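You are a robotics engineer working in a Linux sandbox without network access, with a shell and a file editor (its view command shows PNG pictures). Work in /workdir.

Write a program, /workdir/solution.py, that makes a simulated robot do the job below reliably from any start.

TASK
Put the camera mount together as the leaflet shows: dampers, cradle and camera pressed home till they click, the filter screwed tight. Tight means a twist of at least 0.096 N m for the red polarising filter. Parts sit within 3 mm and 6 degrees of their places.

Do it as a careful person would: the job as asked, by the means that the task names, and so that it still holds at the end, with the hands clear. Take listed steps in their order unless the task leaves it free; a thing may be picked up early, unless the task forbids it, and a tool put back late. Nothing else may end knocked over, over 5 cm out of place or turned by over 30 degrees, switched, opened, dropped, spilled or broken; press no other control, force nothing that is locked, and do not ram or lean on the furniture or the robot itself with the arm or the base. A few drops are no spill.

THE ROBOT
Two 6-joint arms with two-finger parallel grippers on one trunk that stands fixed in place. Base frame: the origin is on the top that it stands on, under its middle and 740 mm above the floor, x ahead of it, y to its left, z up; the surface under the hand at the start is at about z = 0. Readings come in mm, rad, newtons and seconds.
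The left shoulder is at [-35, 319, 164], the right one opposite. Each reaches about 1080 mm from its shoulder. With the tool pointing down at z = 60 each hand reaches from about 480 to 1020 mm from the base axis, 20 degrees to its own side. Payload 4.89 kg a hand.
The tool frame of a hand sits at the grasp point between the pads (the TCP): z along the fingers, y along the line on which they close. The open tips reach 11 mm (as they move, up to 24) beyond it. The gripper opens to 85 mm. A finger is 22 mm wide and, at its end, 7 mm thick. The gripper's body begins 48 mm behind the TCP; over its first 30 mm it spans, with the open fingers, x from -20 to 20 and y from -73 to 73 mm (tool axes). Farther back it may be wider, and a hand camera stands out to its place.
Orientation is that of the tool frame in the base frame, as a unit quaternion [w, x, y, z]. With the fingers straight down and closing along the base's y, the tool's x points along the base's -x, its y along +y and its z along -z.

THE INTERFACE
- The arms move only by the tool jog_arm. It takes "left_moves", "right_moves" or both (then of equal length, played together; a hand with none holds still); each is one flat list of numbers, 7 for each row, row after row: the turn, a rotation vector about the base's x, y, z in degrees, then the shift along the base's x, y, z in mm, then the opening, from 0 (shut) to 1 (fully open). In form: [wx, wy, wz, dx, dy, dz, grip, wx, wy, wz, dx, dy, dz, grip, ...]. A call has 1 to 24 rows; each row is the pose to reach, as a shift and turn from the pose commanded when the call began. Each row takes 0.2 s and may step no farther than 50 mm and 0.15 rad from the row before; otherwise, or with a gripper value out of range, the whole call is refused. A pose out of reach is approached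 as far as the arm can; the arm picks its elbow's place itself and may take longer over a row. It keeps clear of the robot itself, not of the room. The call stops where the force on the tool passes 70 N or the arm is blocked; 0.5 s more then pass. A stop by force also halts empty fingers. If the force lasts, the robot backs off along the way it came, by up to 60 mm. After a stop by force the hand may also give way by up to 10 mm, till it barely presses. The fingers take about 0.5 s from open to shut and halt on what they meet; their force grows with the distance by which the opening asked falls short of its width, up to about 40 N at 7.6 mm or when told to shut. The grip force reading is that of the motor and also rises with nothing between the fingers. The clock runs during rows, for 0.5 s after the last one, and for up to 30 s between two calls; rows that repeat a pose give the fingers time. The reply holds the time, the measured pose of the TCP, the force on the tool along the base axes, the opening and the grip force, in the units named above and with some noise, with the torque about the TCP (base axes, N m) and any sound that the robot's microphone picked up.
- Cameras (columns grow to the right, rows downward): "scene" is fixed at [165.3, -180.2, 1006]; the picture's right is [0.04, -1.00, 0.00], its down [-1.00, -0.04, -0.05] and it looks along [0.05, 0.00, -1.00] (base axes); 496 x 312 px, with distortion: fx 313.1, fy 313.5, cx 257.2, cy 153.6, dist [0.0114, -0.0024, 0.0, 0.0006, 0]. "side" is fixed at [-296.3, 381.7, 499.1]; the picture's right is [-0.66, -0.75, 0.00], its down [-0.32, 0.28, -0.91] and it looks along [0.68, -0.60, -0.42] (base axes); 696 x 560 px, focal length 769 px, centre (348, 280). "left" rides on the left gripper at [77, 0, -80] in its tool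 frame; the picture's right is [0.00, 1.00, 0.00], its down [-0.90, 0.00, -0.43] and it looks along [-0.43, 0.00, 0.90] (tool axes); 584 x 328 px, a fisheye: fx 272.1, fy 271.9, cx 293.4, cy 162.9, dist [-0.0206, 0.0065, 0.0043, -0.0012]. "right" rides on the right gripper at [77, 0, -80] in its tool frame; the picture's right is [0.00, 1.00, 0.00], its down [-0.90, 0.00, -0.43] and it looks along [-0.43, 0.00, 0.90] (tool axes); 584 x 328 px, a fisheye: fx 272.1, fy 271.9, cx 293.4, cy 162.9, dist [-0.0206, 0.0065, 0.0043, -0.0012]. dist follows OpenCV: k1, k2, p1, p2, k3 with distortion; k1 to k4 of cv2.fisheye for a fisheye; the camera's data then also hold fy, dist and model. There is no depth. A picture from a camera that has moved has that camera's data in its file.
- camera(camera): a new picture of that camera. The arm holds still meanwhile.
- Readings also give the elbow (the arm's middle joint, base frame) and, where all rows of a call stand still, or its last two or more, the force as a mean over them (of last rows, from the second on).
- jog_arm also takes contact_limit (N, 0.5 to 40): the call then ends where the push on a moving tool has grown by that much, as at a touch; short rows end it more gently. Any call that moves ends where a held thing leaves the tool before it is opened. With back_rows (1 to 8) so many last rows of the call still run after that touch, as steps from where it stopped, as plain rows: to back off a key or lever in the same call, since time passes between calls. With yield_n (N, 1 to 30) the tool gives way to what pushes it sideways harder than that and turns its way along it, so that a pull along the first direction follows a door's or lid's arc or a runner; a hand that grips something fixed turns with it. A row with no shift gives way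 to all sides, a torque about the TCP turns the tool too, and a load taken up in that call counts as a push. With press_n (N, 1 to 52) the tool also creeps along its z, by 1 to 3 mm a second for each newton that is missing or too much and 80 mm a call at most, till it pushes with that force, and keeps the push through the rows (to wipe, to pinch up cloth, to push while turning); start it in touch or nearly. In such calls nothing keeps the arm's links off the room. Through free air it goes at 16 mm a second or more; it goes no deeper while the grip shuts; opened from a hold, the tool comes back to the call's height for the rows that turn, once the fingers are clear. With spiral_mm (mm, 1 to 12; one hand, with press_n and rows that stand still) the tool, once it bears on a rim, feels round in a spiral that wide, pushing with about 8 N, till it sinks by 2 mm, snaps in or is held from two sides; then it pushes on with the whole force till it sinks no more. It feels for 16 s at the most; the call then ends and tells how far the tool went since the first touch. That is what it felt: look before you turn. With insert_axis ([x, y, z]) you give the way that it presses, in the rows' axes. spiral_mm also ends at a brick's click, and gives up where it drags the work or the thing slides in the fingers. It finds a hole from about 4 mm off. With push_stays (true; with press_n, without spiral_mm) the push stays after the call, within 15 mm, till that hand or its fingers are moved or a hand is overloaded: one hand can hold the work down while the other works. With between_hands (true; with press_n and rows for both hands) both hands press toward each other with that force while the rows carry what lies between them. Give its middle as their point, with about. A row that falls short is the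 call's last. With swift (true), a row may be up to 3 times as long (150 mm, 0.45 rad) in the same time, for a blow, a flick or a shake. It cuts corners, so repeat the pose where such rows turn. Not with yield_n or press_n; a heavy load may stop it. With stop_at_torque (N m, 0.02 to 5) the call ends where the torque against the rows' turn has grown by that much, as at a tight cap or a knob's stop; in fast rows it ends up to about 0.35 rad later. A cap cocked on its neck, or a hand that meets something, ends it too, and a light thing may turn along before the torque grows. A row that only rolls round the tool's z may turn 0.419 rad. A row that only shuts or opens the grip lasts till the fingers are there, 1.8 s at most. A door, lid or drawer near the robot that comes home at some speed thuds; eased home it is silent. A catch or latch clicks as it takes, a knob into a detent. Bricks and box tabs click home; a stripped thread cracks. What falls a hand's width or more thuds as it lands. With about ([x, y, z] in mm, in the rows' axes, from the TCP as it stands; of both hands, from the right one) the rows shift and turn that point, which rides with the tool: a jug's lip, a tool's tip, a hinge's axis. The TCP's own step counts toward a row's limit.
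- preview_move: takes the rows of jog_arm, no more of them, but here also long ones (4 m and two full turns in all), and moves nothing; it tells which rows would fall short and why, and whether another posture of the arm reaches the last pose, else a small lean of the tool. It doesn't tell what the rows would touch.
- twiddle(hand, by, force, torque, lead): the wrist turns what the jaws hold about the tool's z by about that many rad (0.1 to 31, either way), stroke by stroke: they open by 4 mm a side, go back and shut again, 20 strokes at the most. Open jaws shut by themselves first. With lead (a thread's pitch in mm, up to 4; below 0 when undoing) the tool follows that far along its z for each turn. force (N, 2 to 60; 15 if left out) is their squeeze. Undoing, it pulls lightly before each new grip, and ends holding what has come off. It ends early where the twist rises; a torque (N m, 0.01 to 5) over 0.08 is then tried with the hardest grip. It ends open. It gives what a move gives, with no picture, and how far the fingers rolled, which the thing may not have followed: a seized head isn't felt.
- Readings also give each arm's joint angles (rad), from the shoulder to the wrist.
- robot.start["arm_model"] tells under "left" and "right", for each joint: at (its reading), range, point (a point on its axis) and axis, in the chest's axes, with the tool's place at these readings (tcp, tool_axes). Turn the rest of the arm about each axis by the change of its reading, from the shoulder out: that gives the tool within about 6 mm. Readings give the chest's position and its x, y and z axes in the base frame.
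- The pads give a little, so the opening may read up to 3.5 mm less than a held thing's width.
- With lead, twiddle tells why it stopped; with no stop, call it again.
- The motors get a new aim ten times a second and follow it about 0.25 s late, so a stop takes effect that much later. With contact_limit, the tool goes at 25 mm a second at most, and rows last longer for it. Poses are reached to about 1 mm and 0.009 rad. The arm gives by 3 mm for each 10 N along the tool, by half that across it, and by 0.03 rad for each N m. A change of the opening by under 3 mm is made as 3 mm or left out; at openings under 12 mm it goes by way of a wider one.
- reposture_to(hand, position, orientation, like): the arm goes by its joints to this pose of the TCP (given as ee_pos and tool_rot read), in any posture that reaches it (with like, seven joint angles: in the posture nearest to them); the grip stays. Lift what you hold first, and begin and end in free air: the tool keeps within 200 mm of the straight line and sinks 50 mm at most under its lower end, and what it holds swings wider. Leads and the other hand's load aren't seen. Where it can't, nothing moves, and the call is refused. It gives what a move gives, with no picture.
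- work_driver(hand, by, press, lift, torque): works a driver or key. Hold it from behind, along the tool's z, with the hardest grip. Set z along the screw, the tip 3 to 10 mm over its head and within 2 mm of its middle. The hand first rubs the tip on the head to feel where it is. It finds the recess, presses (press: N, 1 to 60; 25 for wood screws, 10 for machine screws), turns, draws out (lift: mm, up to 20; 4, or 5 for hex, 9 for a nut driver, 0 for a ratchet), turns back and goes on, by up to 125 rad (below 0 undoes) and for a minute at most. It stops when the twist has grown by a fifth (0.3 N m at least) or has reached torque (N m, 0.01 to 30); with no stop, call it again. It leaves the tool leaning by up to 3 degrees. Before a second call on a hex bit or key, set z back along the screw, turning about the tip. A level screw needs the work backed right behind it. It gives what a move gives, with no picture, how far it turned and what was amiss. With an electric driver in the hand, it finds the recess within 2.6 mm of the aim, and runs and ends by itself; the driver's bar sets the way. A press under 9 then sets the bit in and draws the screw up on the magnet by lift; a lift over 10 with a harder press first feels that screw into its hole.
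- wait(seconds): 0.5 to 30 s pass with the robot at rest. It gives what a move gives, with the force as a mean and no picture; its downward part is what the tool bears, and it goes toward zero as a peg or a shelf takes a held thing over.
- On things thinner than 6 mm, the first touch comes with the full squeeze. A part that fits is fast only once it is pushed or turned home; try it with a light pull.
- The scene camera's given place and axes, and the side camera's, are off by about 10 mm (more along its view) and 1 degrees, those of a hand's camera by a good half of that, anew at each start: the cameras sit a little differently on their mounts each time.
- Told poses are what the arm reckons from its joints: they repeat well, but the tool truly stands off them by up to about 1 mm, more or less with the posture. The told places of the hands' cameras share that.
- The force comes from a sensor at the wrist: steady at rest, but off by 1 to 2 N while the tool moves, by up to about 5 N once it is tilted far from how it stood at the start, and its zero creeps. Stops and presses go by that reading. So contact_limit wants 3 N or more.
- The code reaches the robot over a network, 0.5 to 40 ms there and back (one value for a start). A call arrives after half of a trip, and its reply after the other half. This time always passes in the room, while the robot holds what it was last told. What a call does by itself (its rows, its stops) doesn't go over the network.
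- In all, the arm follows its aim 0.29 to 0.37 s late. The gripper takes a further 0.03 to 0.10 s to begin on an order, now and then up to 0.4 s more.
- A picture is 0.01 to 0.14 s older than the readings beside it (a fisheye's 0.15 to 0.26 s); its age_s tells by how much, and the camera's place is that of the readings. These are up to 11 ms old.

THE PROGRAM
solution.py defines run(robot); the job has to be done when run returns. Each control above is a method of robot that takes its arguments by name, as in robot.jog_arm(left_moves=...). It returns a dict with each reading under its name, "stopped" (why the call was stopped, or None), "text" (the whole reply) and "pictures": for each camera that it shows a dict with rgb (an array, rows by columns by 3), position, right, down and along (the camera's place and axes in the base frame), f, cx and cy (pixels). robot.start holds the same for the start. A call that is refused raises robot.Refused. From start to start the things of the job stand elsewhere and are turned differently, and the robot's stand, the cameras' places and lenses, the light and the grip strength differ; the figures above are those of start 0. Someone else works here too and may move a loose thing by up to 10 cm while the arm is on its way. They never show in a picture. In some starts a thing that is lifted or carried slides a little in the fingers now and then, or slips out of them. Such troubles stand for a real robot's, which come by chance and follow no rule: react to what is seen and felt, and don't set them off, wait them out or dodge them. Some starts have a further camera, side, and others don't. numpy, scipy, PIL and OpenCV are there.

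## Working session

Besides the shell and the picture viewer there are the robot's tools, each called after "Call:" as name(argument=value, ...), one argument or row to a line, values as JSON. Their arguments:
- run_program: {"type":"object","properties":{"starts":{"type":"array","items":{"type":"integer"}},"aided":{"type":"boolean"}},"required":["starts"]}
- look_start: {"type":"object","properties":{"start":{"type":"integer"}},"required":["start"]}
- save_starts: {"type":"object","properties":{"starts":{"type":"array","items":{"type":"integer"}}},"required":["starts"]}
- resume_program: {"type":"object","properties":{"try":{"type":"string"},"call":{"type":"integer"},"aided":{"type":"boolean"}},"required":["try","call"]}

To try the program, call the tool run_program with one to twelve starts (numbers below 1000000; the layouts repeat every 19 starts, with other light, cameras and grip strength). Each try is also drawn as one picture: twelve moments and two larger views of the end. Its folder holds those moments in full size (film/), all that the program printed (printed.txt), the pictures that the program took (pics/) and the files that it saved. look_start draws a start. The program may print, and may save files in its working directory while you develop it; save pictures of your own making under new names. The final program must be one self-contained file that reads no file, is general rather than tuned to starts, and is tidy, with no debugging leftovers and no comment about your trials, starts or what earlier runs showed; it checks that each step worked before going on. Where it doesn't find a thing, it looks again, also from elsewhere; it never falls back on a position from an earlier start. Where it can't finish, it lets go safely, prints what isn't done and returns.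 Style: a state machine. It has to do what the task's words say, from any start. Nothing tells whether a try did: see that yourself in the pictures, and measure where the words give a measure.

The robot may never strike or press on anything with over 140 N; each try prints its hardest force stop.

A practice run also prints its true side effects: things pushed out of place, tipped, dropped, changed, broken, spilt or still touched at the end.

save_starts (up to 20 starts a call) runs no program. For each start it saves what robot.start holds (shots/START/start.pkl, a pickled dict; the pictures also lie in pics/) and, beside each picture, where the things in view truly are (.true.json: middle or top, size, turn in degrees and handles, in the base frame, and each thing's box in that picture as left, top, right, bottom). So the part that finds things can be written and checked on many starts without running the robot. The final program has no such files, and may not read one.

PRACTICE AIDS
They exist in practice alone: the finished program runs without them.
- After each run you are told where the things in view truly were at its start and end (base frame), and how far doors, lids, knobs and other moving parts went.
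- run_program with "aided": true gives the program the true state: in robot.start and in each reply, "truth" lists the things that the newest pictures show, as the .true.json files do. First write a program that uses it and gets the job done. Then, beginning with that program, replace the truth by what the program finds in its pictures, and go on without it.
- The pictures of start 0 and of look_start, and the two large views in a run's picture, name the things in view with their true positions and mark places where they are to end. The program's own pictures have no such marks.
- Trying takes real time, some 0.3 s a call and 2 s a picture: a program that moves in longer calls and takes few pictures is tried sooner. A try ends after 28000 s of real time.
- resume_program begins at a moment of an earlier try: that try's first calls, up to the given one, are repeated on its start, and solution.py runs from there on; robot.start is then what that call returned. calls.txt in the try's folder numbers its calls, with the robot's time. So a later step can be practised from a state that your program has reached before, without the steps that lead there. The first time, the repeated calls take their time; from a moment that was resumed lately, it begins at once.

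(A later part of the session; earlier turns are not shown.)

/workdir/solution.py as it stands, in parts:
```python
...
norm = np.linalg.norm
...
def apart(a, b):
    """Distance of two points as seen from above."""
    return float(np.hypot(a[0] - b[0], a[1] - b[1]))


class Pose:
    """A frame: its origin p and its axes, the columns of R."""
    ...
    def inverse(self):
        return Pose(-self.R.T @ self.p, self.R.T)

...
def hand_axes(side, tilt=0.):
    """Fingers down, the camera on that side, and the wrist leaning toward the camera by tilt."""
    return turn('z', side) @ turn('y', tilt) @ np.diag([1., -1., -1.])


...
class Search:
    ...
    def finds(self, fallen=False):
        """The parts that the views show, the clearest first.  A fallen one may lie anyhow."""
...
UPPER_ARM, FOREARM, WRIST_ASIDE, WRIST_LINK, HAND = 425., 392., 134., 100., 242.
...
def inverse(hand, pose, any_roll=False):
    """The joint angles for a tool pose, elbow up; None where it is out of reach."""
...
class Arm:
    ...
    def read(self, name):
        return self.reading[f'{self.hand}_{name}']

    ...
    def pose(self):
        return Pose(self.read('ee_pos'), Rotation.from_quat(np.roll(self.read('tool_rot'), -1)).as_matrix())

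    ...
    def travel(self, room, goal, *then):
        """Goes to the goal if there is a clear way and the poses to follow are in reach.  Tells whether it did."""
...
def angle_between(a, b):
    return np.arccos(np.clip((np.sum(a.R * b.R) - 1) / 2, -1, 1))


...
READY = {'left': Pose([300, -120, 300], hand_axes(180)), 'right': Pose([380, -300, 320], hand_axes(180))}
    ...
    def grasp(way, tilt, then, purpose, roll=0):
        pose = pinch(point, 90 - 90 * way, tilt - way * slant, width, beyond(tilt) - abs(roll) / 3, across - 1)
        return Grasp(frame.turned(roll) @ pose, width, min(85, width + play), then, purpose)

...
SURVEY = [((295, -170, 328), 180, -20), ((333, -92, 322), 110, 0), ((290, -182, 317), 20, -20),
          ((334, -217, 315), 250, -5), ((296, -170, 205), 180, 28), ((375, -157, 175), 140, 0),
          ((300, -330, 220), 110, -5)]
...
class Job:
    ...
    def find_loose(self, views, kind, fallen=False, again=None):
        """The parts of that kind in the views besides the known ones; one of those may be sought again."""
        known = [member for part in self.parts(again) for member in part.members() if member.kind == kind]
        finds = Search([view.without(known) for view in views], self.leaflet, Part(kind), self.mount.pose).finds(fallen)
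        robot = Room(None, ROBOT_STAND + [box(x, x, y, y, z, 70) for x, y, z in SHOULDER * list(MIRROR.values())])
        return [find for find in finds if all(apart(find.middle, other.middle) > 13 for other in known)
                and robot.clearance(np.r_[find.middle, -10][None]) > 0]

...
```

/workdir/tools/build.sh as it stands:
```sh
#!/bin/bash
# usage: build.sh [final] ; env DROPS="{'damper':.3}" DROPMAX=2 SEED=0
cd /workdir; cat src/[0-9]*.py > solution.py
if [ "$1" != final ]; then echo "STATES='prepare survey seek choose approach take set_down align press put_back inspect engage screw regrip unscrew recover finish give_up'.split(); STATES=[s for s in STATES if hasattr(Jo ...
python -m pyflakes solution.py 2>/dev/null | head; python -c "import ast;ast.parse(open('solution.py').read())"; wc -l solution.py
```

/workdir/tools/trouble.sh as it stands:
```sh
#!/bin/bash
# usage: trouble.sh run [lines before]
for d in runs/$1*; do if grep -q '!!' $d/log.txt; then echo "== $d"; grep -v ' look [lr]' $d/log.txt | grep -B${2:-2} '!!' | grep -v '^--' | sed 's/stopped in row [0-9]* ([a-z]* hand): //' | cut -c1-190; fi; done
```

Call:
run_program(
  starts=[0,2,4,5,6,7,8,10,11,12],
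  aided=true,
)

```text
start 0: the program ran to its end; ended at 1507 s after 1043 calls; force stops 0; side effects: none; picture: runs/041_start0/film.png
truly, at the start (base frame, mm): mount plate middle [251.0, -387.0, 8.0], turned -174.0 degrees; blue rubber damper middle [438.0, 35.0, 8.0], turned 82.0 degrees; blue rubber damper middle [411.0, -29.0, 8.0], turned 68.0 degrees; blue rubber damper middle [434.0, -301.0, 8.0], turned -149.0 degrees; blue rubber damper middle [203.0, 89.0, 8.0], turned 166.0 degrees; orange camera cradle middle [200.0, -185.0, 7.0], turned 169.0 degrees; white survey camera middle [371.0, -215.0, 23.0], turned -87.0 degrees; red polarising filter middle [384.0, -111.0, 6.0], turned -37.0 degrees; camera mount leaflet middle [632.0, -170.0, 133.0], turned -90.0 degrees; scrap tray middle [368.0, 150.0, 12.0], turned 0.0 degrees
truly, at the end (base frame, mm): mount plate middle [252.0, -387.0, 8.0], turned -175.0 degrees; blue rubber damper middle [213.0, -412.0, 22.0], turned -77.0 degrees; blue rubber damper middle [295.0, -405.0, 22.0], turned -101.0 degrees; blue rubber damper middle [291.0, -363.0, 22.0], turned 133.0 degrees; blue rubber damper middle [209.0, -370.0, 22.0], turned -80.0 degrees; orange camera cradle middle [252.0, -387.0, 34.0], turned -175.0 degrees; white survey camera middle [252.0, -387.0, 53.0], turned -175.0 degrees; red polarising filter middle [252.0, -387.0, 78.0], turned -17.0 degrees; camera mount leaflet middle [632.0, -170.0, 133.0], turned -90.0 degrees; scrap tray middle [368.0, 150.0, 12.0], turned 0.0 degrees
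Trouble: the damper slipped out of the fingers
Trouble: the damper slipped out of the fingers
Trouble: the damper slipped out of the fingers
Trouble: TEST DROP of the damper
Trouble: TEST DROP of the cradle
Trouble: TEST DROP of the camera
Trouble: TEST DROP of the filter
The camera mount is put together.

start 2: the program ran to its end; ended at 1102 s after 744 calls; force stops 0; side effects: none; picture: runs/041_start2/film.png
truly, at the start (base frame, mm): mount plate middle [374.0, -265.0, 8.0], turned 60.0 degrees; blue rubber damper middle [251.0, -92.0, 8.0], turned 157.0 degrees; blue rubber damper middle [169.0, -105.0, 8.0], turned 146.0 degrees; blue rubber damper middle [168.0, -156.0, 8.0], turned 68.0 degrees; blue rubber damper middle [391.0, -19.0, 8.0], turned 52.0 degrees; orange camera cradle middle [399.0, -114.0, 7.0], turned 163.0 degrees; white survey camera middle [235.0, -185.0, 23.0], turned -98.0 degrees; red polarising filter middle [309.0, -434.0, 6.0], turned 0.0 degrees; camera mount leaflet middle [617.0, -158.0, 133.0], turned -86.0 degrees; scrap tray middle [368.0, 100.0, 12.0], turned 0.0 degrees; yellow spinner cone middle [338.0, 300.0, 116.0], turned -90.0 degrees; knurled propeller nut middle [338.0, 300.0, 96.0], turned -90.0 degrees; blue clamp washer middle [338.0, 300.0, 85.0], turned -90.0 degrees; new propeller middle [338.0, 300.0, 76.0], turned -90.0 degrees
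truly, at the end (base frame, mm): mount plate middle [376.0, -266.0, 8.0], turned 63.0 degrees; blue rubber damper middle [376.0, -220.0, 22.0], turned 79.0 degrees; blue rubber damper middle [377.0, -312.0, 22.0], turned -97.0 degrees; blue rubber damper middle [339.0, -293.0, 22.0], turned -62.0 degrees; blue rubber damper middle [414.0, -239.0, 22.0], turned 123.0 degrees; orange camera cradle middle [376.0, -266.0, 34.0], turned -117.0 degrees; white survey camera middle [376.0, -266.0, 53.0], turned -117.0 degrees; red polarising filter middle [376.0, -266.0, 78.0], turned 91.0 degrees; scrap tray middle [368.0, 100.0, 12.0], turned 0.0 degrees; camera mount leaflet middle [617.0, -158.0, 133.0], turned -86.0 degrees
Trouble: the damper slipped out of the fingers
Trouble: TEST DROP of the damper
Trouble: TEST DROP of the cradle
Trouble: TEST DROP of the camera
The camera mount is put together.

start 4: the program ran to its end; ended at 1116 s after 767 calls; force stops 0; side effects: none; picture: runs/041_start4/film.png
truly, at the start (base frame, mm): mount plate middle [289.0, -324.0, 8.0], turned -167.0 degrees; blue rubber damper middle [190.0, -95.0, 8.0], turned 9.0 degrees; blue rubber damper middle [390.0, -283.0, 8.0], turned -178.0 degrees; blue rubber damper middle [472.0, -192.0, 8.0], turned -90.0 degrees; blue rubber damper middle [362.0, -62.0, 8.0], turned -33.0 degrees; orange camera cradle middle [407.0, 29.0, 7.0], turned -26.0 degrees; white survey camera middle [366.0, -139.0, 23.0], turned 155.0 degrees; red polarising filter middle [356.0, -232.0, 6.0], turned -142.0 degrees; camera mount leaflet middle [607.0, -155.0, 133.0], turned -89.0 degrees; scrap tray middle [368.0, 150.0, 12.0], turned 0.0 degrees; yellow spinner cone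 middle [338.0, 350.0, 116.0], turned -90.0 degrees; knurled propeller nut middle [338.0, 350.0, 96.0], turned -90.0 degrees; blue clamp washer middle [338.0, 350.0, 85.0], turned -90.0 degrees; new propeller middle [338.0, 350.0, 76.0], turned -90.0 degrees; thruster leaflet middle [632.0, 350.0, 133.0], turned -90.0 degrees
truly, at the end (base frame, mm): mount plate middle [230.0, -262.0, 8.0], turned -163.0 degrees; blue rubber damper middle [276.0, -270.0, 22.0], turned -6.0 degrees; blue rubber damper middle [263.0, -230.0, 22.0], turned -92.0 degrees; blue rubber damper middle [185.0, -254.0, 22.0], turned -132.0 degrees; blue rubber damper middle [197.0, -294.0, 22.0], turned -39.0 degrees; orange camera cradle middle [230.0, -262.0, 34.0], turned 17.0 degrees; white survey camera middle [230.0, -262.0, 53.0], turned -163.0 degrees; red polarising filter middle [230.0, -262.0, 78.0], turned -80.0 degrees; camera mount leaflet middle [607.0, -155.0, 133.0], turned -89.0 degrees; scrap tray middle [368.0, 150.0, 12.0], turned 0.0 degrees
Trouble: TEST DROP of the damper
Trouble: the damper slipped out of the fingers
Trouble: TEST DROP of the cradle
Trouble: TEST DROP of the camera
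Trouble: TEST DROP of the filter
The camera mount is put together.

start 5: the program ran to its end; ended at 898 s after 620 calls; force stops 0; side effects: none; picture: runs/041_start5/film.png
truly, at the start (base frame, mm): mount plate middle [209.0, -298.0, 8.0], turned -25.0 degrees; blue rubber damper middle [395.0, -265.0, 8.0], turned -122.0 degrees; blue rubber damper middle [394.0, -120.0, 8.0], turned 44.0 degrees; blue rubber damper middle [251.0, -179.0, 8.0], turned -135.0 degrees; blue rubber damper middle [467.0, -88.0, 8.0], turned 18.0 degrees; orange camera cradle middle [322.0, -45.0, 7.0], turned 161.0 degrees; white survey camera middle [474.0, -245.0, 23.0], turned -78.0 degrees; red polarising filter middle [315.0, -264.0, 6.0], turned 167.0 degrees; camera mount leaflet middle [628.0, -173.0, 133.0], turned -90.0 degrees; scrap tray middle [368.0, 150.0, 12.0], turned 0.0 degrees; yellow spinner cone middle [338.0, 350.0, 116.0], turned -90.0 degrees
truly, at the end (base frame, mm): mount plate middle [203.0, -233.0, 8.0], turned -50.0 degrees; blue rubber damper middle [192.0, -188.0, 22.0], turned 66.0 degrees; blue rubber damper middle [245.0, -251.0, 22.0], turned -23.0 degrees; blue rubber damper middle [160.0, -215.0, 22.0], turned -75.0 degrees; blue rubber damper middle [213.0, -278.0, 22.0], turned -48.0 degrees; orange camera cradle middle [203.0, -233.0, 34.0], turned 130.0 degrees; white survey camera middle [203.0, -233.0, 53.0], turned -50.0 degrees; red polarising filter middle [203.0, -233.0, 78.0], turned -80.0 degrees; camera mount leaflet middle [628.0, -173.0, 133.0], turned -90.0 degrees; scrap tray middle [368.0, 150.0, 12.0], turned 0.0 degrees
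Trouble: TEST DROP of the damper
Trouble: TEST DROP of the filter
The camera mount is put together.

start 6: the program ran to its end; ended at 1056 s after 706 calls; force stops 0; side effects: none; picture: runs/041_start6/film.png
truly, at the start (base frame, mm): mount plate middle [255.0, -205.0, 8.0], turned -46.0 degrees; blue rubber damper middle [364.0, -269.0, 8.0], turned 80.0 degrees; blue rubber damper middle [267.0, -41.0, 8.0], turned -116.0 degrees; blue rubber damper middle [173.0, -47.0, 8.0], turned 155.0 degrees; blue rubber damper middle [298.0, -100.0, 8.0], turned 103.0 degrees; orange camera cradle middle [75.0, -214.0, 7.0], turned -133.0 degrees; white survey camera middle [275.0, -436.0, 23.0], turned 24.0 degrees; red polarising filter middle [282.0, -336.0, 6.0], turned 128.0 degrees; camera mount leaflet middle [526.0, -220.0, 133.0], turned -90.0 degrees
truly, at the end (base frame, mm): mount plate middle [262.0, -206.0, 8.0], turned -47.0 degrees; blue rubber damper middle [249.0, -162.0, 22.0], turned 180.0 degrees; blue rubber damper middle [305.0, -222.0, 22.0], turned -51.0 degrees; blue rubber damper middle [274.0, -251.0, 22.0], turned -93.0 degrees; blue rubber damper middle [218.0, -191.0, 22.0], turned -5.0 degrees; orange camera cradle middle [262.0, -206.0, 34.0], turned -47.0 degrees; white survey camera middle [262.0, -206.0, 53.0], turned -47.0 degrees; red polarising filter middle [262.0, -206.0, 78.0], turned 137.0 degrees; camera mount leaflet middle [526.0, -220.0, 133.0], turned -90.0 degrees; scrap tray middle [268.0, 150.0, 12.0], turned 0.0 degrees
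Trouble: TEST DROP of the damper
Trouble: TEST DROP of the cradle
Trouble: the cradle slipped out of the fingers
The camera mount is put together.

start 7: the program ran to its end; ended at 953 s after 637 calls; force stops 0; side effects: none; picture: runs/041_start7/film.png
truly, at the start (base frame, mm): mount plate middle [181.0, -79.0, 8.0], turned -59.0 degrees; blue rubber damper middle [418.0, -251.0, 8.0], turned 138.0 degrees; blue rubber damper middle [270.0, -256.0, 8.0], turned -155.0 degrees; blue rubber damper middle [353.0, -364.0, 8.0], turned -173.0 degrees; blue rubber damper middle [452.0, -199.0, 8.0], turned -153.0 degrees; orange camera cradle middle [401.0, -2.0, 7.0], turned 60.0 degrees; white survey camera middle [344.0, -272.0, 23.0], turned -118.0 degrees; red polarising filter middle [328.0, -110.0, 6.0], turned 60.0 degrees; camera mount leaflet middle [632.0, -170.0, 133.0], turned -90.0 degrees; scrap tray middle [368.0, 150.0, 12.0], turned 0.0 degrees; ring binder middle [40.0, -730.0, 450.0], turned -180.0 degrees
truly, at the end (base frame, mm): mount plate middle [180.0, -80.0, 8.0], turned -58.0 degrees; blue rubber damper middle [184.0, -126.0, 22.0], turned -31.0 degrees; blue rubber damper middle [141.0, -56.0, 22.0], turned 98.0 degrees; blue rubber damper middle [220.0, -104.0, 22.0], turned -141.0 degrees; blue rubber damper middle [176.0, -34.0, 22.0], turned 54.0 degrees; orange camera cradle middle [180.0, -80.0, 34.0], turned 122.0 degrees; white survey camera middle [180.0, -80.0, 53.0], turned -58.0 degrees; red polarising filter middle [180.0, -80.0, 78.0], turned 70.0 degrees; camera mount leaflet middle [632.0, -170.0, 133.0], turned -90.0 degrees; scrap tray middle [368.0, 150.0, 12.0], turned 0.0 degrees
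Trouble: TEST DROP of the damper
Trouble: TEST DROP of the cradle
The camera mount is put together.

start 8: the program ran to its end; ended at 947 s after 677 calls; force stops 0; side effects: none; picture: runs/041_start8/film.png
truly, at the start (base frame, mm): mount plate middle [173.0, -101.0, 8.0], turned 62.0 degrees; blue rubber damper middle [424.0, -182.0, 8.0], turned 55.0 degrees; blue rubber damper middle [369.0, -78.0, 8.0], turned -94.0 degrees; blue rubber damper middle [399.0, -307.0, 8.0], turned -138.0 degrees; blue rubber damper middle [215.0, 39.0, 8.0], turned -49.0 degrees; orange camera cradle middle [347.0, 3.0, 7.0], turned 35.0 degrees; white survey camera middle [160.0, -244.0, 23.0], turned 29.0 degrees; red polarising filter middle [379.0, -415.0, 6.0], turned 51.0 degrees; camera mount leaflet middle [617.0, -144.0, 133.0], turned -87.0 degrees; scrap tray middle [368.0, 150.0, 12.0], turned 0.0 degrees; thruster leaflet middle [632.0, 350.0, 133.0], turned -90.0 degrees; new propeller middle [338.0, 350.0, 76.0], turned -90.0 degrees
truly, at the end (base frame, mm): mount plate middle [180.0, -102.0, 8.0], turned 60.0 degrees; blue rubber damper middle [178.0, -148.0, 22.0], turned -34.0 degrees; blue rubber damper middle [219.0, -77.0, 22.0], turned 25.0 degrees; blue rubber damper middle [141.0, -127.0, 22.0], turned 151.0 degrees; blue rubber damper middle [183.0, -56.0, 22.0], turned 71.0 degrees; orange camera cradle middle [180.0, -102.0, 34.0], turned 60.0 degrees; white survey camera middle [180.0, -102.0, 53.0], turned 60.0 degrees; red polarising filter middle [180.0, -102.0, 78.0], turned 164.0 degrees; camera mount leaflet middle [617.0, -144.0, 133.0], turned -87.0 degrees; scrap tray middle [368.0, 150.0, 12.0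], turned 0.0 degrees
Trouble: TEST DROP of the damper
Trouble: the damper is not between the fingers
Trouble: TEST DROP of the cradle
Trouble: TEST DROP of the filter
The camera mount is put together.

start 10: the program ran to its end; ended at 911 s after 607 calls; force stops 0; side effects: none; picture: runs/041_start10/film.png
truly, at the start (base frame, mm): mount plate middle [361.0, -113.0, 8.0], turned 126.0 degrees; blue rubber damper middle [363.0, 25.0, 8.0], turned -86.0 degrees; blue rubber damper middle [156.0, 8.0, 8.0], turned 129.0 degrees; blue rubber damper middle [487.0, -306.0, 8.0], turned -176.0 degrees; blue rubber damper middle [419.0, 21.0, 8.0], turned 22.0 degrees; orange camera cradle middle [374.0, -366.0, 7.0], turned -114.0 degrees; white survey camera middle [174.0, -64.0, 23.0], turned 84.0 degrees; red polarising filter middle [194.0, -237.0, 6.0], turned 64.0 degrees; camera mount leaflet middle [633.0, -161.0, 133.0], turned -90.0 degrees; thruster leaflet middle [632.0, 350.0, 133.0], turned -90.0 degrees; scrap tray middle [368.0, 150.0, 12.0], turned 0.0 degrees; yellow spinner cone middle [338.0, 350.0, 116.0], turned -90.0 degrees; knurled propeller nut middle [338.0, 350.0, 96.0], turned -90.0 degrees; blue clamp washer middle [338.0, 350.0, 85.0], turned -90.0 degrees; new propeller middle [338.0, 350.0, 76.0], turned -90.0 degrees
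truly, at the end (base frame, mm): mount plate middle [363.0, -112.0, 8.0], turned 131.0 degrees; blue rubber damper middle [320.0, -95.0, 22.0], turned 132.0 degrees; blue rubber damper middle [374.0, -157.0, 22.0], turned -90.0 degrees; blue rubber damper middle [405.0, -129.0, 22.0], turned -59.0 degrees; blue rubber damper middle [351.0, -68.0, 22.0], turned 115.0 degrees; orange camera cradle middle [363.0, -112.0, 34.0], turned -49.0 degrees; white survey camera middle [363.0, -112.0, 53.0], turned 132.0 degrees; red polarising filter middle [363.0, -112.0, 78.0], turned 116.0 degrees; camera mount leaflet middle [633.0, -161.0, 133.0], turned -90.0 degrees; scrap tray middle [368.0, 150.0, 12.0], turned 0.0 degrees
Trouble: TEST DROP of the cradle
Trouble: TEST DROP of the camera
The camera mount is put together.

start 11: the program ran to its end; ended at 703 s after 471 calls; force stops 0; side effects: none; picture: runs/041_start11/film.png
truly, at the start (base frame, mm): mount plate middle [238.0, -170.0, 8.0], turned -90.0 degrees; blue rubber damper middle [134.0, -145.0, 8.0], turned -142.0 degrees; blue rubber damper middle [172.0, 20.0, 8.0], turned -171.0 degrees; blue rubber damper middle [100.0, -205.0, 8.0], turned -57.0 degrees; blue rubber damper middle [243.0, -302.0, 8.0], turned 96.0 degrees; orange camera cradle middle [358.0, 14.0, 7.0], turned 106.0 degrees; white survey camera middle [343.0, -162.0, 23.0], turned 141.0 degrees; red polarising filter middle [337.0, -389.0, 6.0], turned -151.0 degrees; camera mount leaflet middle [525.0, -142.0, 133.0], turned -92.0 degrees; scrap tray middle [268.0, 150.0, 12.0], turned 0.0 degrees; thruster leaflet middle [532.0, 350.0, 133.0], turned -90.0 degrees
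truly, at the end (base frame, mm): mount plate middle [240.0, -170.0, 8.0], turned -87.0 degrees; blue rubber damper middle [216.0, -130.0, 22.0], turned 126.0 degrees; blue rubber damper middle [221.0, -212.0, 22.0], turned -170.0 degrees; blue rubber damper middle [263.0, -210.0, 22.0], turned 27.0 degrees; blue rubber damper middle [258.0, -128.0, 22.0], turned 166.0 degrees; orange camera cradle middle [240.0, -170.0, 34.0], turned 93.0 degrees; white survey camera middle [240.0, -170.0, 53.0], turned 93.0 degrees; red polarising filter middle [240.0, -170.0, 78.0], turned -106.0 degrees; camera mount leaflet middle [525.0, -142.0, 133.0], turned -92.0 degrees; scrap tray middle [268.0, 150.0, 12.0], turned 0.0 degrees
Trouble: TEST DROP of the damper
The camera mount is put together.

start 12: the program ran to its end; ended at 918 s after 604 calls; force stops 0; side effects: none; picture: runs/041_start12/film.png
truly, at the start (base frame, mm): mount plate middle [346.0, -107.0, 8.0], turned 178.0 degrees; blue rubber damper middle [56.0, -264.0, 8.0], turned 24.0 degrees; blue rubber damper middle [57.0, -127.0, 8.0], turned -146.0 degrees; blue rubber damper middle [170.0, -277.0, 8.0], turned -155.0 degrees; blue rubber damper middle [286.0, -176.0, 8.0], turned -117.0 degrees; orange camera cradle middle [162.0, -153.0, 7.0], turned -35.0 degrees; white survey camera middle [249.0, -310.0, 23.0], turned 157.0 degrees; red polarising filter middle [225.0, -385.0, 6.0], turned -128.0 degrees; camera mount leaflet middle [524.0, -179.0, 133.0], turned -90.0 degrees; scrap tray middle [268.0, 150.0, 12.0], turned 0.0 degrees; ring binder middle [-60.0, -730.0, 450.0], turned -180.0 degrees
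truly, at the end (base frame, mm): mount plate middle [348.0, -109.0, 8.0], turned -177.0 degrees; blue rubber damper middle [390.0, -128.0, 22.0], turned -47.0 degrees; blue rubber damper middle [388.0, -86.0, 22.0], turned 90.0 degrees; blue rubber damper middle [306.0, -90.0, 22.0], turned 167.0 degrees; blue rubber damper middle [308.0, -132.0, 22.0], turned -138.0 degrees; orange camera cradle middle [348.0, -109.0, 34.0], turned -176.0 degrees; white survey camera middle [348.0, -109.0, 53.0], turned -177.0 degrees; red polarising filter middle [348.0, -109.0, 78.0], turned -93.0 degrees; camera mount leaflet middle [524.0, -179.0, 133.0], turned -90.0 degrees; scrap tray middle [268.0, 150.0, 12.0], turned 0.0 degrees
Trouble: TEST DROP of the damper
Trouble: TEST DROP of the camera
The camera mount is put together.
```

```bash
cd /workdir; python tools/stats.py 041; tools/trouble.sh 041 4 | grep -B4 "slipped\|between" | cut -c1-170
```

```text
start0 grip 40 turned 1054 0.03 0.03 0.03 0.04 0.04 !-0.09 S!-0.06 presses 6 snaps 6 takes 24
start10 grip 40 turned 1049 0.05 0.03 0.05 0.04 0.04 !-0.09 S!-0.07 presses 6 snaps 6 takes 16
start11 grip 35 turned 1067 0.04 0.03 0.02 0.03 0.04 !-0.09 S!-0.09 presses 6 snaps 6 takes 12
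start12 grip 31 turned 1063 0.02 0.02 0.02 0.03 0.02 !-0.11 S!-0.08 presses 6 snaps 6 takes 16
start2 grip 37 turned 1066 0.02 0.01 0.01 0.03 0.01 !-0.12 S!-0.11 presses 6 snaps 6 takes 18
start4 grip 28 turned 1078 0.03 0.03 0.03 0.02 0.02 !0.0 S!-0.07 presses 6 snaps 6 takes 17
start5 grip 35 turned 1085 0.02 0.03 0.02 0.02 0.01 0.09 !-0.11 S!-0.08 presses 6 snaps 6 takes 16
start6 grip 31 turned 1072 0.02 0.01 0.01 0.01 0.01 !-0.06 S!-0.15 presses 6 snaps 6 takes 18
start7 grip 39 turned 1064 0.03 0.02 0.02 0.03 0.04 !-0.09 S!-0.08 presses 6 snaps 6 takes 17
start8 grip 34 turned 1066 0.01 -0.01 0.01 0.01 0.01 !-0.11 S!-0.07 presses 6 snaps 6 takes 15
   #75 t101.5 l {} [404.9, -312.9, 27.6] 65 aim [404.9, -312.9, 27.4] F [-0.6, 0.1, 1.1] Mz 0.02 gap 16.7 39.8 
   grasp left mount 0 0 36
align damper t103.1 cpu10
   #78 t107.7 l {} [297.2, -360.7, 73.2] -151 aim [294.7, -360.6, 73.6] F [0.1, 0.4, 0.2] Mz 0.01 gap 0.0 31.8 ['the held thing left the tool']
  !! Trouble('the damper slipped out of the fingers')
   #247 t328.5 l {} [411.1, -24.3, 28.5] -169 aim [411.1, -24.3, 28.6] F [0.0, 0.2, 0.7] Mz 0.02 gap 16.3 39.2 
   grasp left mount 0 0 36
align damper t330.1 cpu22
   #251 t335.4 l {} [300.0, -398.1, 75.2] 156 aim [293.6, -403.7, 74.5] F [0.4, 1.0, -0.3] Mz 0.01 gap 0.0 31.8 ['the held thing left the tool']
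  !! Trouble('the damper slipped out of the fingers')
   #393 t527.3 l {} [414.4, -25.0, 27.9] -169 aim [414.4, -25.0, 27.9] F [-0.8, 0.5, 0.7] Mz 0.02 gap 16.3 39.9 
   grasp left mount 0 0 36
align damper t528.9 cpu34
   #396 t533.2 l {} [318.1, -318.2, 105.1] 81 aim [274.7, -364.1, 100.9] F [0.3, 0.8, 0.5] Mz 0.01 gap 0.0 30.0 ['the held thing left the tool']
  !! Trouble('the damper slipped out of the fingers')
--
   #75 t104.2 l {} [246.7, -96.1, 27.3] 74 aim [246.7, -96.1, 27.3] F [-0.4, 0.0, 0.4] Mz 0.02 gap 16.4 36.7 
   grasp left mount 0 0 36
align damper t105.6 cpu9
   #78 t107.3 l {} [272.4, -122.2, 75.4] 112 aim [348.1, -194.6, 76.0] F [-0.4, -0.1, 0.1] Mz 0.01 gap 0.0 26.5 ['the held thing left the tool']
  !! Trouble('the damper slipped out of the fingers')
--
   #252 t345.1 l {} [374.9, -67.6, 27.5] -163 aim [374.9, -67.6, 27.6] F [0.3, -0.6, 1.2] Mz 0.0 gap 16.4 27.8 
   grasp left mount 0 0 36
align damper t346.8 cpu22
   #255 t348.5 l {} [365.7, -89.6, 119.7] -176 aim [241.6, -258.4, 120.8] F [-0.1, 0.4, 0.9] Mz -0.02 gap 0.0 22.7 ['the held thing left the tool']
  !! Trouble('the damper slipped out of the fingers')
--
      fit load_sits_well/orange [288.3, -239.2, 41.1] d [0.4, 0.0, 4.4] w [-0.0, -0.6, -0.1] score 0.90 shown 0.76
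put_back cradle t699.6 cpu42
set_down cradle t701.4 cpu42
   #482 t703.2 l {} [306.4, -214.2, 117.4] 167 aim [350.0, -129.2, 62.2] F [0.4, -0.4, -0.2] Mz 0.0 gap 0.0 25.2 ['the held thing left the tool']
  !! Trouble('the cradle slipped out of the fingers')
--
   examined dam(423,-187,9/83)
take damper t299.7 cpu22
   #224 t302.1 l {'contact_limit': 5} [417.6, -186.1, 26.3] 168 aim [417.3, -186.1, 26.7] F [-0.8, -1.8, 0.1] Mz 0.1 gap 36.0 0.1 
      fit take/blue [433.4, -189.5, 7.8] d [0.0, 0.0, 0.0] w [0.0, 0.0, 0.0] score 0.00 shown 0.00
  !! Trouble('the damper is not between the fingers')
```

```bash
cd /workdir && tools/build.sh final && awk 'length>120 {print FILENAME":"FNR": "length": "$0}' solution.py; cat src/35_calib.py; python - <<'E'
import ast,re,collections
s=open('/workdir/solution.py').read(); t=ast.parse(s)
names=collections.Counter(re.findall(r'[A-Za-z_]\w*',s))
defs=set()
for n in ast.walk(t):
    if isinstance(n,(ast.FunctionDef,ast.ClassDef)): defs.add(n.name)
    if isinstance(n,ast.Name) and isinstance(n.ctx,ast.Store): defs.add(n.id)
    if isinstance(n,ast.Attribute) and isinstance(n.ctx,ast.Store): defs.add(n.attr)
    if isinstance(n,ast.alias): defs.add(n.asname or n.name)
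    if isinstance(n,ast.arg): defs.add(n.arg)
print([d for d in defs if names[d]<2])
for f in ast.walk(t):
    if isinstance(f,ast.FunctionDef):
        st={n.id for n in ast.walk(f) if isinstance(n,ast.Name) and isinstance(n.ctx,ast.Store)}|{a.arg for a in f.args.args}
        ld={n.id for n in ast.walk(f) if isinstance(n,ast.Name) and isinstance(n.ctx,ast.Load)}
        if st-ld-{'_','self'}: print(f.name,st-ld-{'_','self'})
E
```

```text
1554 solution.py
solution.py:612: 132: # ---------------------------------------------------------------- the arms' geometry (the right one is the left one's mirror image)
solution.py:638: 122:              (knuckle - 20 * aside, knuckle + WRIST_ASIDE * aside, 4, 48), (wrist - 125 * link, wrist + 10 * link, 4, 48)]
solution.py:808: 124:         for base, by_way, rise in itertools.product((max(heights), min(heights)), ([], [ready]), (0, 20, 45, 80, 130, 200)):
solution.py:1067: 121:         finds = sorted(self.find_loose(views, part.kind, fallen, part), key=lambda f: apart(f.middle, part.middle) // 30)
solution.py:1145: 121:             if sum(norm(pose.p - grasp.pose.p) < 10 and angle_between(pose, grasp.pose) < .3 for pose in self.tried) > 1:
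solution.py:1263: 121:             if arm.travel(room, Pose(position, hand_axes(side + 25 * self.troubles * (not self.leaflet), tilt)) + shift):
def match_features(views):
    """Points that two views both show: (view, view, pixels in one, pixels in the other)."""
    sift, features = cv2.SIFT_create(contrastThreshold=.02, enable_precise_upscale=True), []
    for view in views:
        usable = cv2.circle(np.zeros_like(view.hidden), tuple(view.centre.astype(int).tolist()), 265, 1, -1)
        usable[cv2.dilate(view.hidden, np.ones((35, 35), np.uint8)) > 0] = 0
        points, descriptors = sift.detectAndCompute(cv2.cvtColor(view.rgb, cv2.COLOR_RGB2GRAY), usable)
        small = [k for k, point in enumerate(points) if point.size < 9]
        if len(small) > 2:
            features.append((view, np.array([points[k].pt for k in small]), descriptors[small]))
    matches = []
    for (a, at_a, look_a), (b, at_b, look_b) in itertools.combinations(features, 2):
        pairs = [m for m, n in cv2.BFMatcher().knnMatch(look_a, look_b, k=2) if m.distance < .75 * n.distance]
        matches.append((a, b, at_a[[m.queryIdx for m in pairs]], at_b[[m.trainIdx for m in pairs]]))
    return matches


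def triangulate(matches):
    """For each match: by how many pixels its rays miss each other, where they meet, and whether that is sound."""
    results = []
    for a, b, at_a, at_b in matches:
        ray_a, ray_b, base = a.rays(at_a), b.rays(at_b), b.pose.p - a.pose.p
        across = np.cross(ray_a, ray_b)
        sine = norm(across, axis=1) + 1e-9
        far_a, far_b = ((np.cross(base, ray) * across).sum(1) / sine ** 2 for ray in (ray_b, ray_a))
        results.append((a.focal[0] * (across @ base) / sine / np.hypot(far_a, far_b), a.pose.p + ray_a * far_a[:, None],
                        (sine > .08) & (np.minimum(far_a, far_b) > 60) & (np.maximum(far_a, far_b) < 900)))
    return [np.concatenate(column) for column in zip(*results)]


def calibrate(views):
    """Finds the camera's error on its mount.  Returns it with the points in space that bear it out."""
    matches = match_features(views)

    def rays_with(error):
        for view in views:
            view.correct(error)
        return triangulate(matches)

    error = np.zeros(6)
    for gate, softness in ((15, 3), (4, 1), (2, .5)):
        miss, _, sound = rays_with(error)
        used = sound & (abs(miss) < gate)
        error = least_squares(lambda e: np.r_[rays_with(e)[0][used], e[:3] / 20, e[3:] / .04], error,
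                              loss='soft_l1', f_scale=softness, x_scale=[1, 1, 1, .003, .003, .003]).x
    miss, points, sound = rays_with(error)
    for view in views:
        view.mask_fingers()
    return error, points[sound & (abs(miss) < 1)]


class Leaflet:
    """The leaning board behind the parts, fitted to the points seen on it."""
    HEIGHT = 280

    def __init__(self, points):
        points = points[(points[:, 2] > 15) & (points[:, 2] < self.HEIGHT)]
        self.points = points[:0]
        for a, b, c in np.random.default_rng(0).choice(points, (1500, 3)) if len(points) else ():
            normal = np.cross(b - a, c - a)
            if abs(normal[0]) > .6 * norm(normal):
                near = abs((points - a) @ normal) < 3 * norm(normal)
                if near.sum() > len(self.points):
                    self.points = points[near]
        self.found = len(self.points) >= 25
        if self.found:
            self.middle = self.points.mean(0)
            normal = np.linalg.svd(self.points - self.middle)[2][2]
            self.normal = -normal * np.sign(normal[0])
            self.right_end = np.percentile(self.points[:, 1], 2) - 60

    def distance(self, points):
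        return np.maximum((points - self.middle) @ self.normal,
                          np.maximum(points[..., 2] - self.HEIGHT, self.right_end - points[..., 1]))


['__add__', '__call__', '__matmul__']
```

```bash
cd /workdir && python - <<'E'
import sys; sys.path.insert(0,'tools'); from sub import sub
sub("the arms' geometry (the right one is the left one's mirror image)","the arms' geometry, mirrored left and right",
"""             (knuckle - 20 * aside, knuckle + WRIST_ASIDE * aside, 4, 48), (wrist - 125 * link, wrist + 10 * link, 4, 48)]""",
"""             (knuckle - 20 * aside, knuckle + WRIST_ASIDE * aside, 4, 48),
             (wrist - 125 * link, wrist + 10 * link, 4, 48)]""",
"""        ready, heights = inverse(self.hand, READY[self.hand]), (self.pose.p[2], goal.p[2])
        for base, by_way, rise in itertools.product((max(heights), min(heights)), ([], [ready]), (0, 20, 45, 80, 130, 200)):""",
"""        ready, heights = inverse(self.hand, READY[self.hand]), sorted((self.pose.p[2], goal.p[2]), reverse=True)
        for base, by_way, rise in itertools.product(heights, ([], [ready]), (0, 20, 45, 80, 130, 200)):""",
"""        finds = sorted(self.find_loose(views, part.kind, fallen, part), key=lambda f: apart(f.middle, part.middle) // 30)
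""","""        finds = self.find_loose(views, part.kind, fallen, part)
        finds.sort(key=lambda find: apart(find.middle, part.middle) // 30)
""",
"""            if sum(norm(pose.p - grasp.pose.p) < 10 and angle_between(pose, grasp.pose) < .3 for pose in self.tried) > 1:
""","""            if sum(norm(t.p - grasp.pose.p) < 10 and angle_between(t, grasp.pose) < .3 for t in self.tried) > 1:
""",
"""        for position, side, tilt in SURVEY:
            shift = (60, -80, 0) if arm is self.right else np.zeros(3)
            if arm.travel(room, Pose(position, hand_axes(side + 25 * self.troubles * (not self.leaflet), tilt)) + shift):
""","""        shift = (60, -80, 0) if arm is self.right else (0, 0, 0)
        swing = 0 if self.leaflet else 25 * self.troubles
        for position, side, tilt in SURVEY:
            if arm.travel(room, Pose(position, hand_axes(side + swing, tilt)) + shift):
""")
E
tools/build.sh final; awk 'length>120' solution.py; grep -n -i "start [0-9]\|trial\|debug\|earlier run\|open(" solution.py
```

```text
1557 solution.py
```

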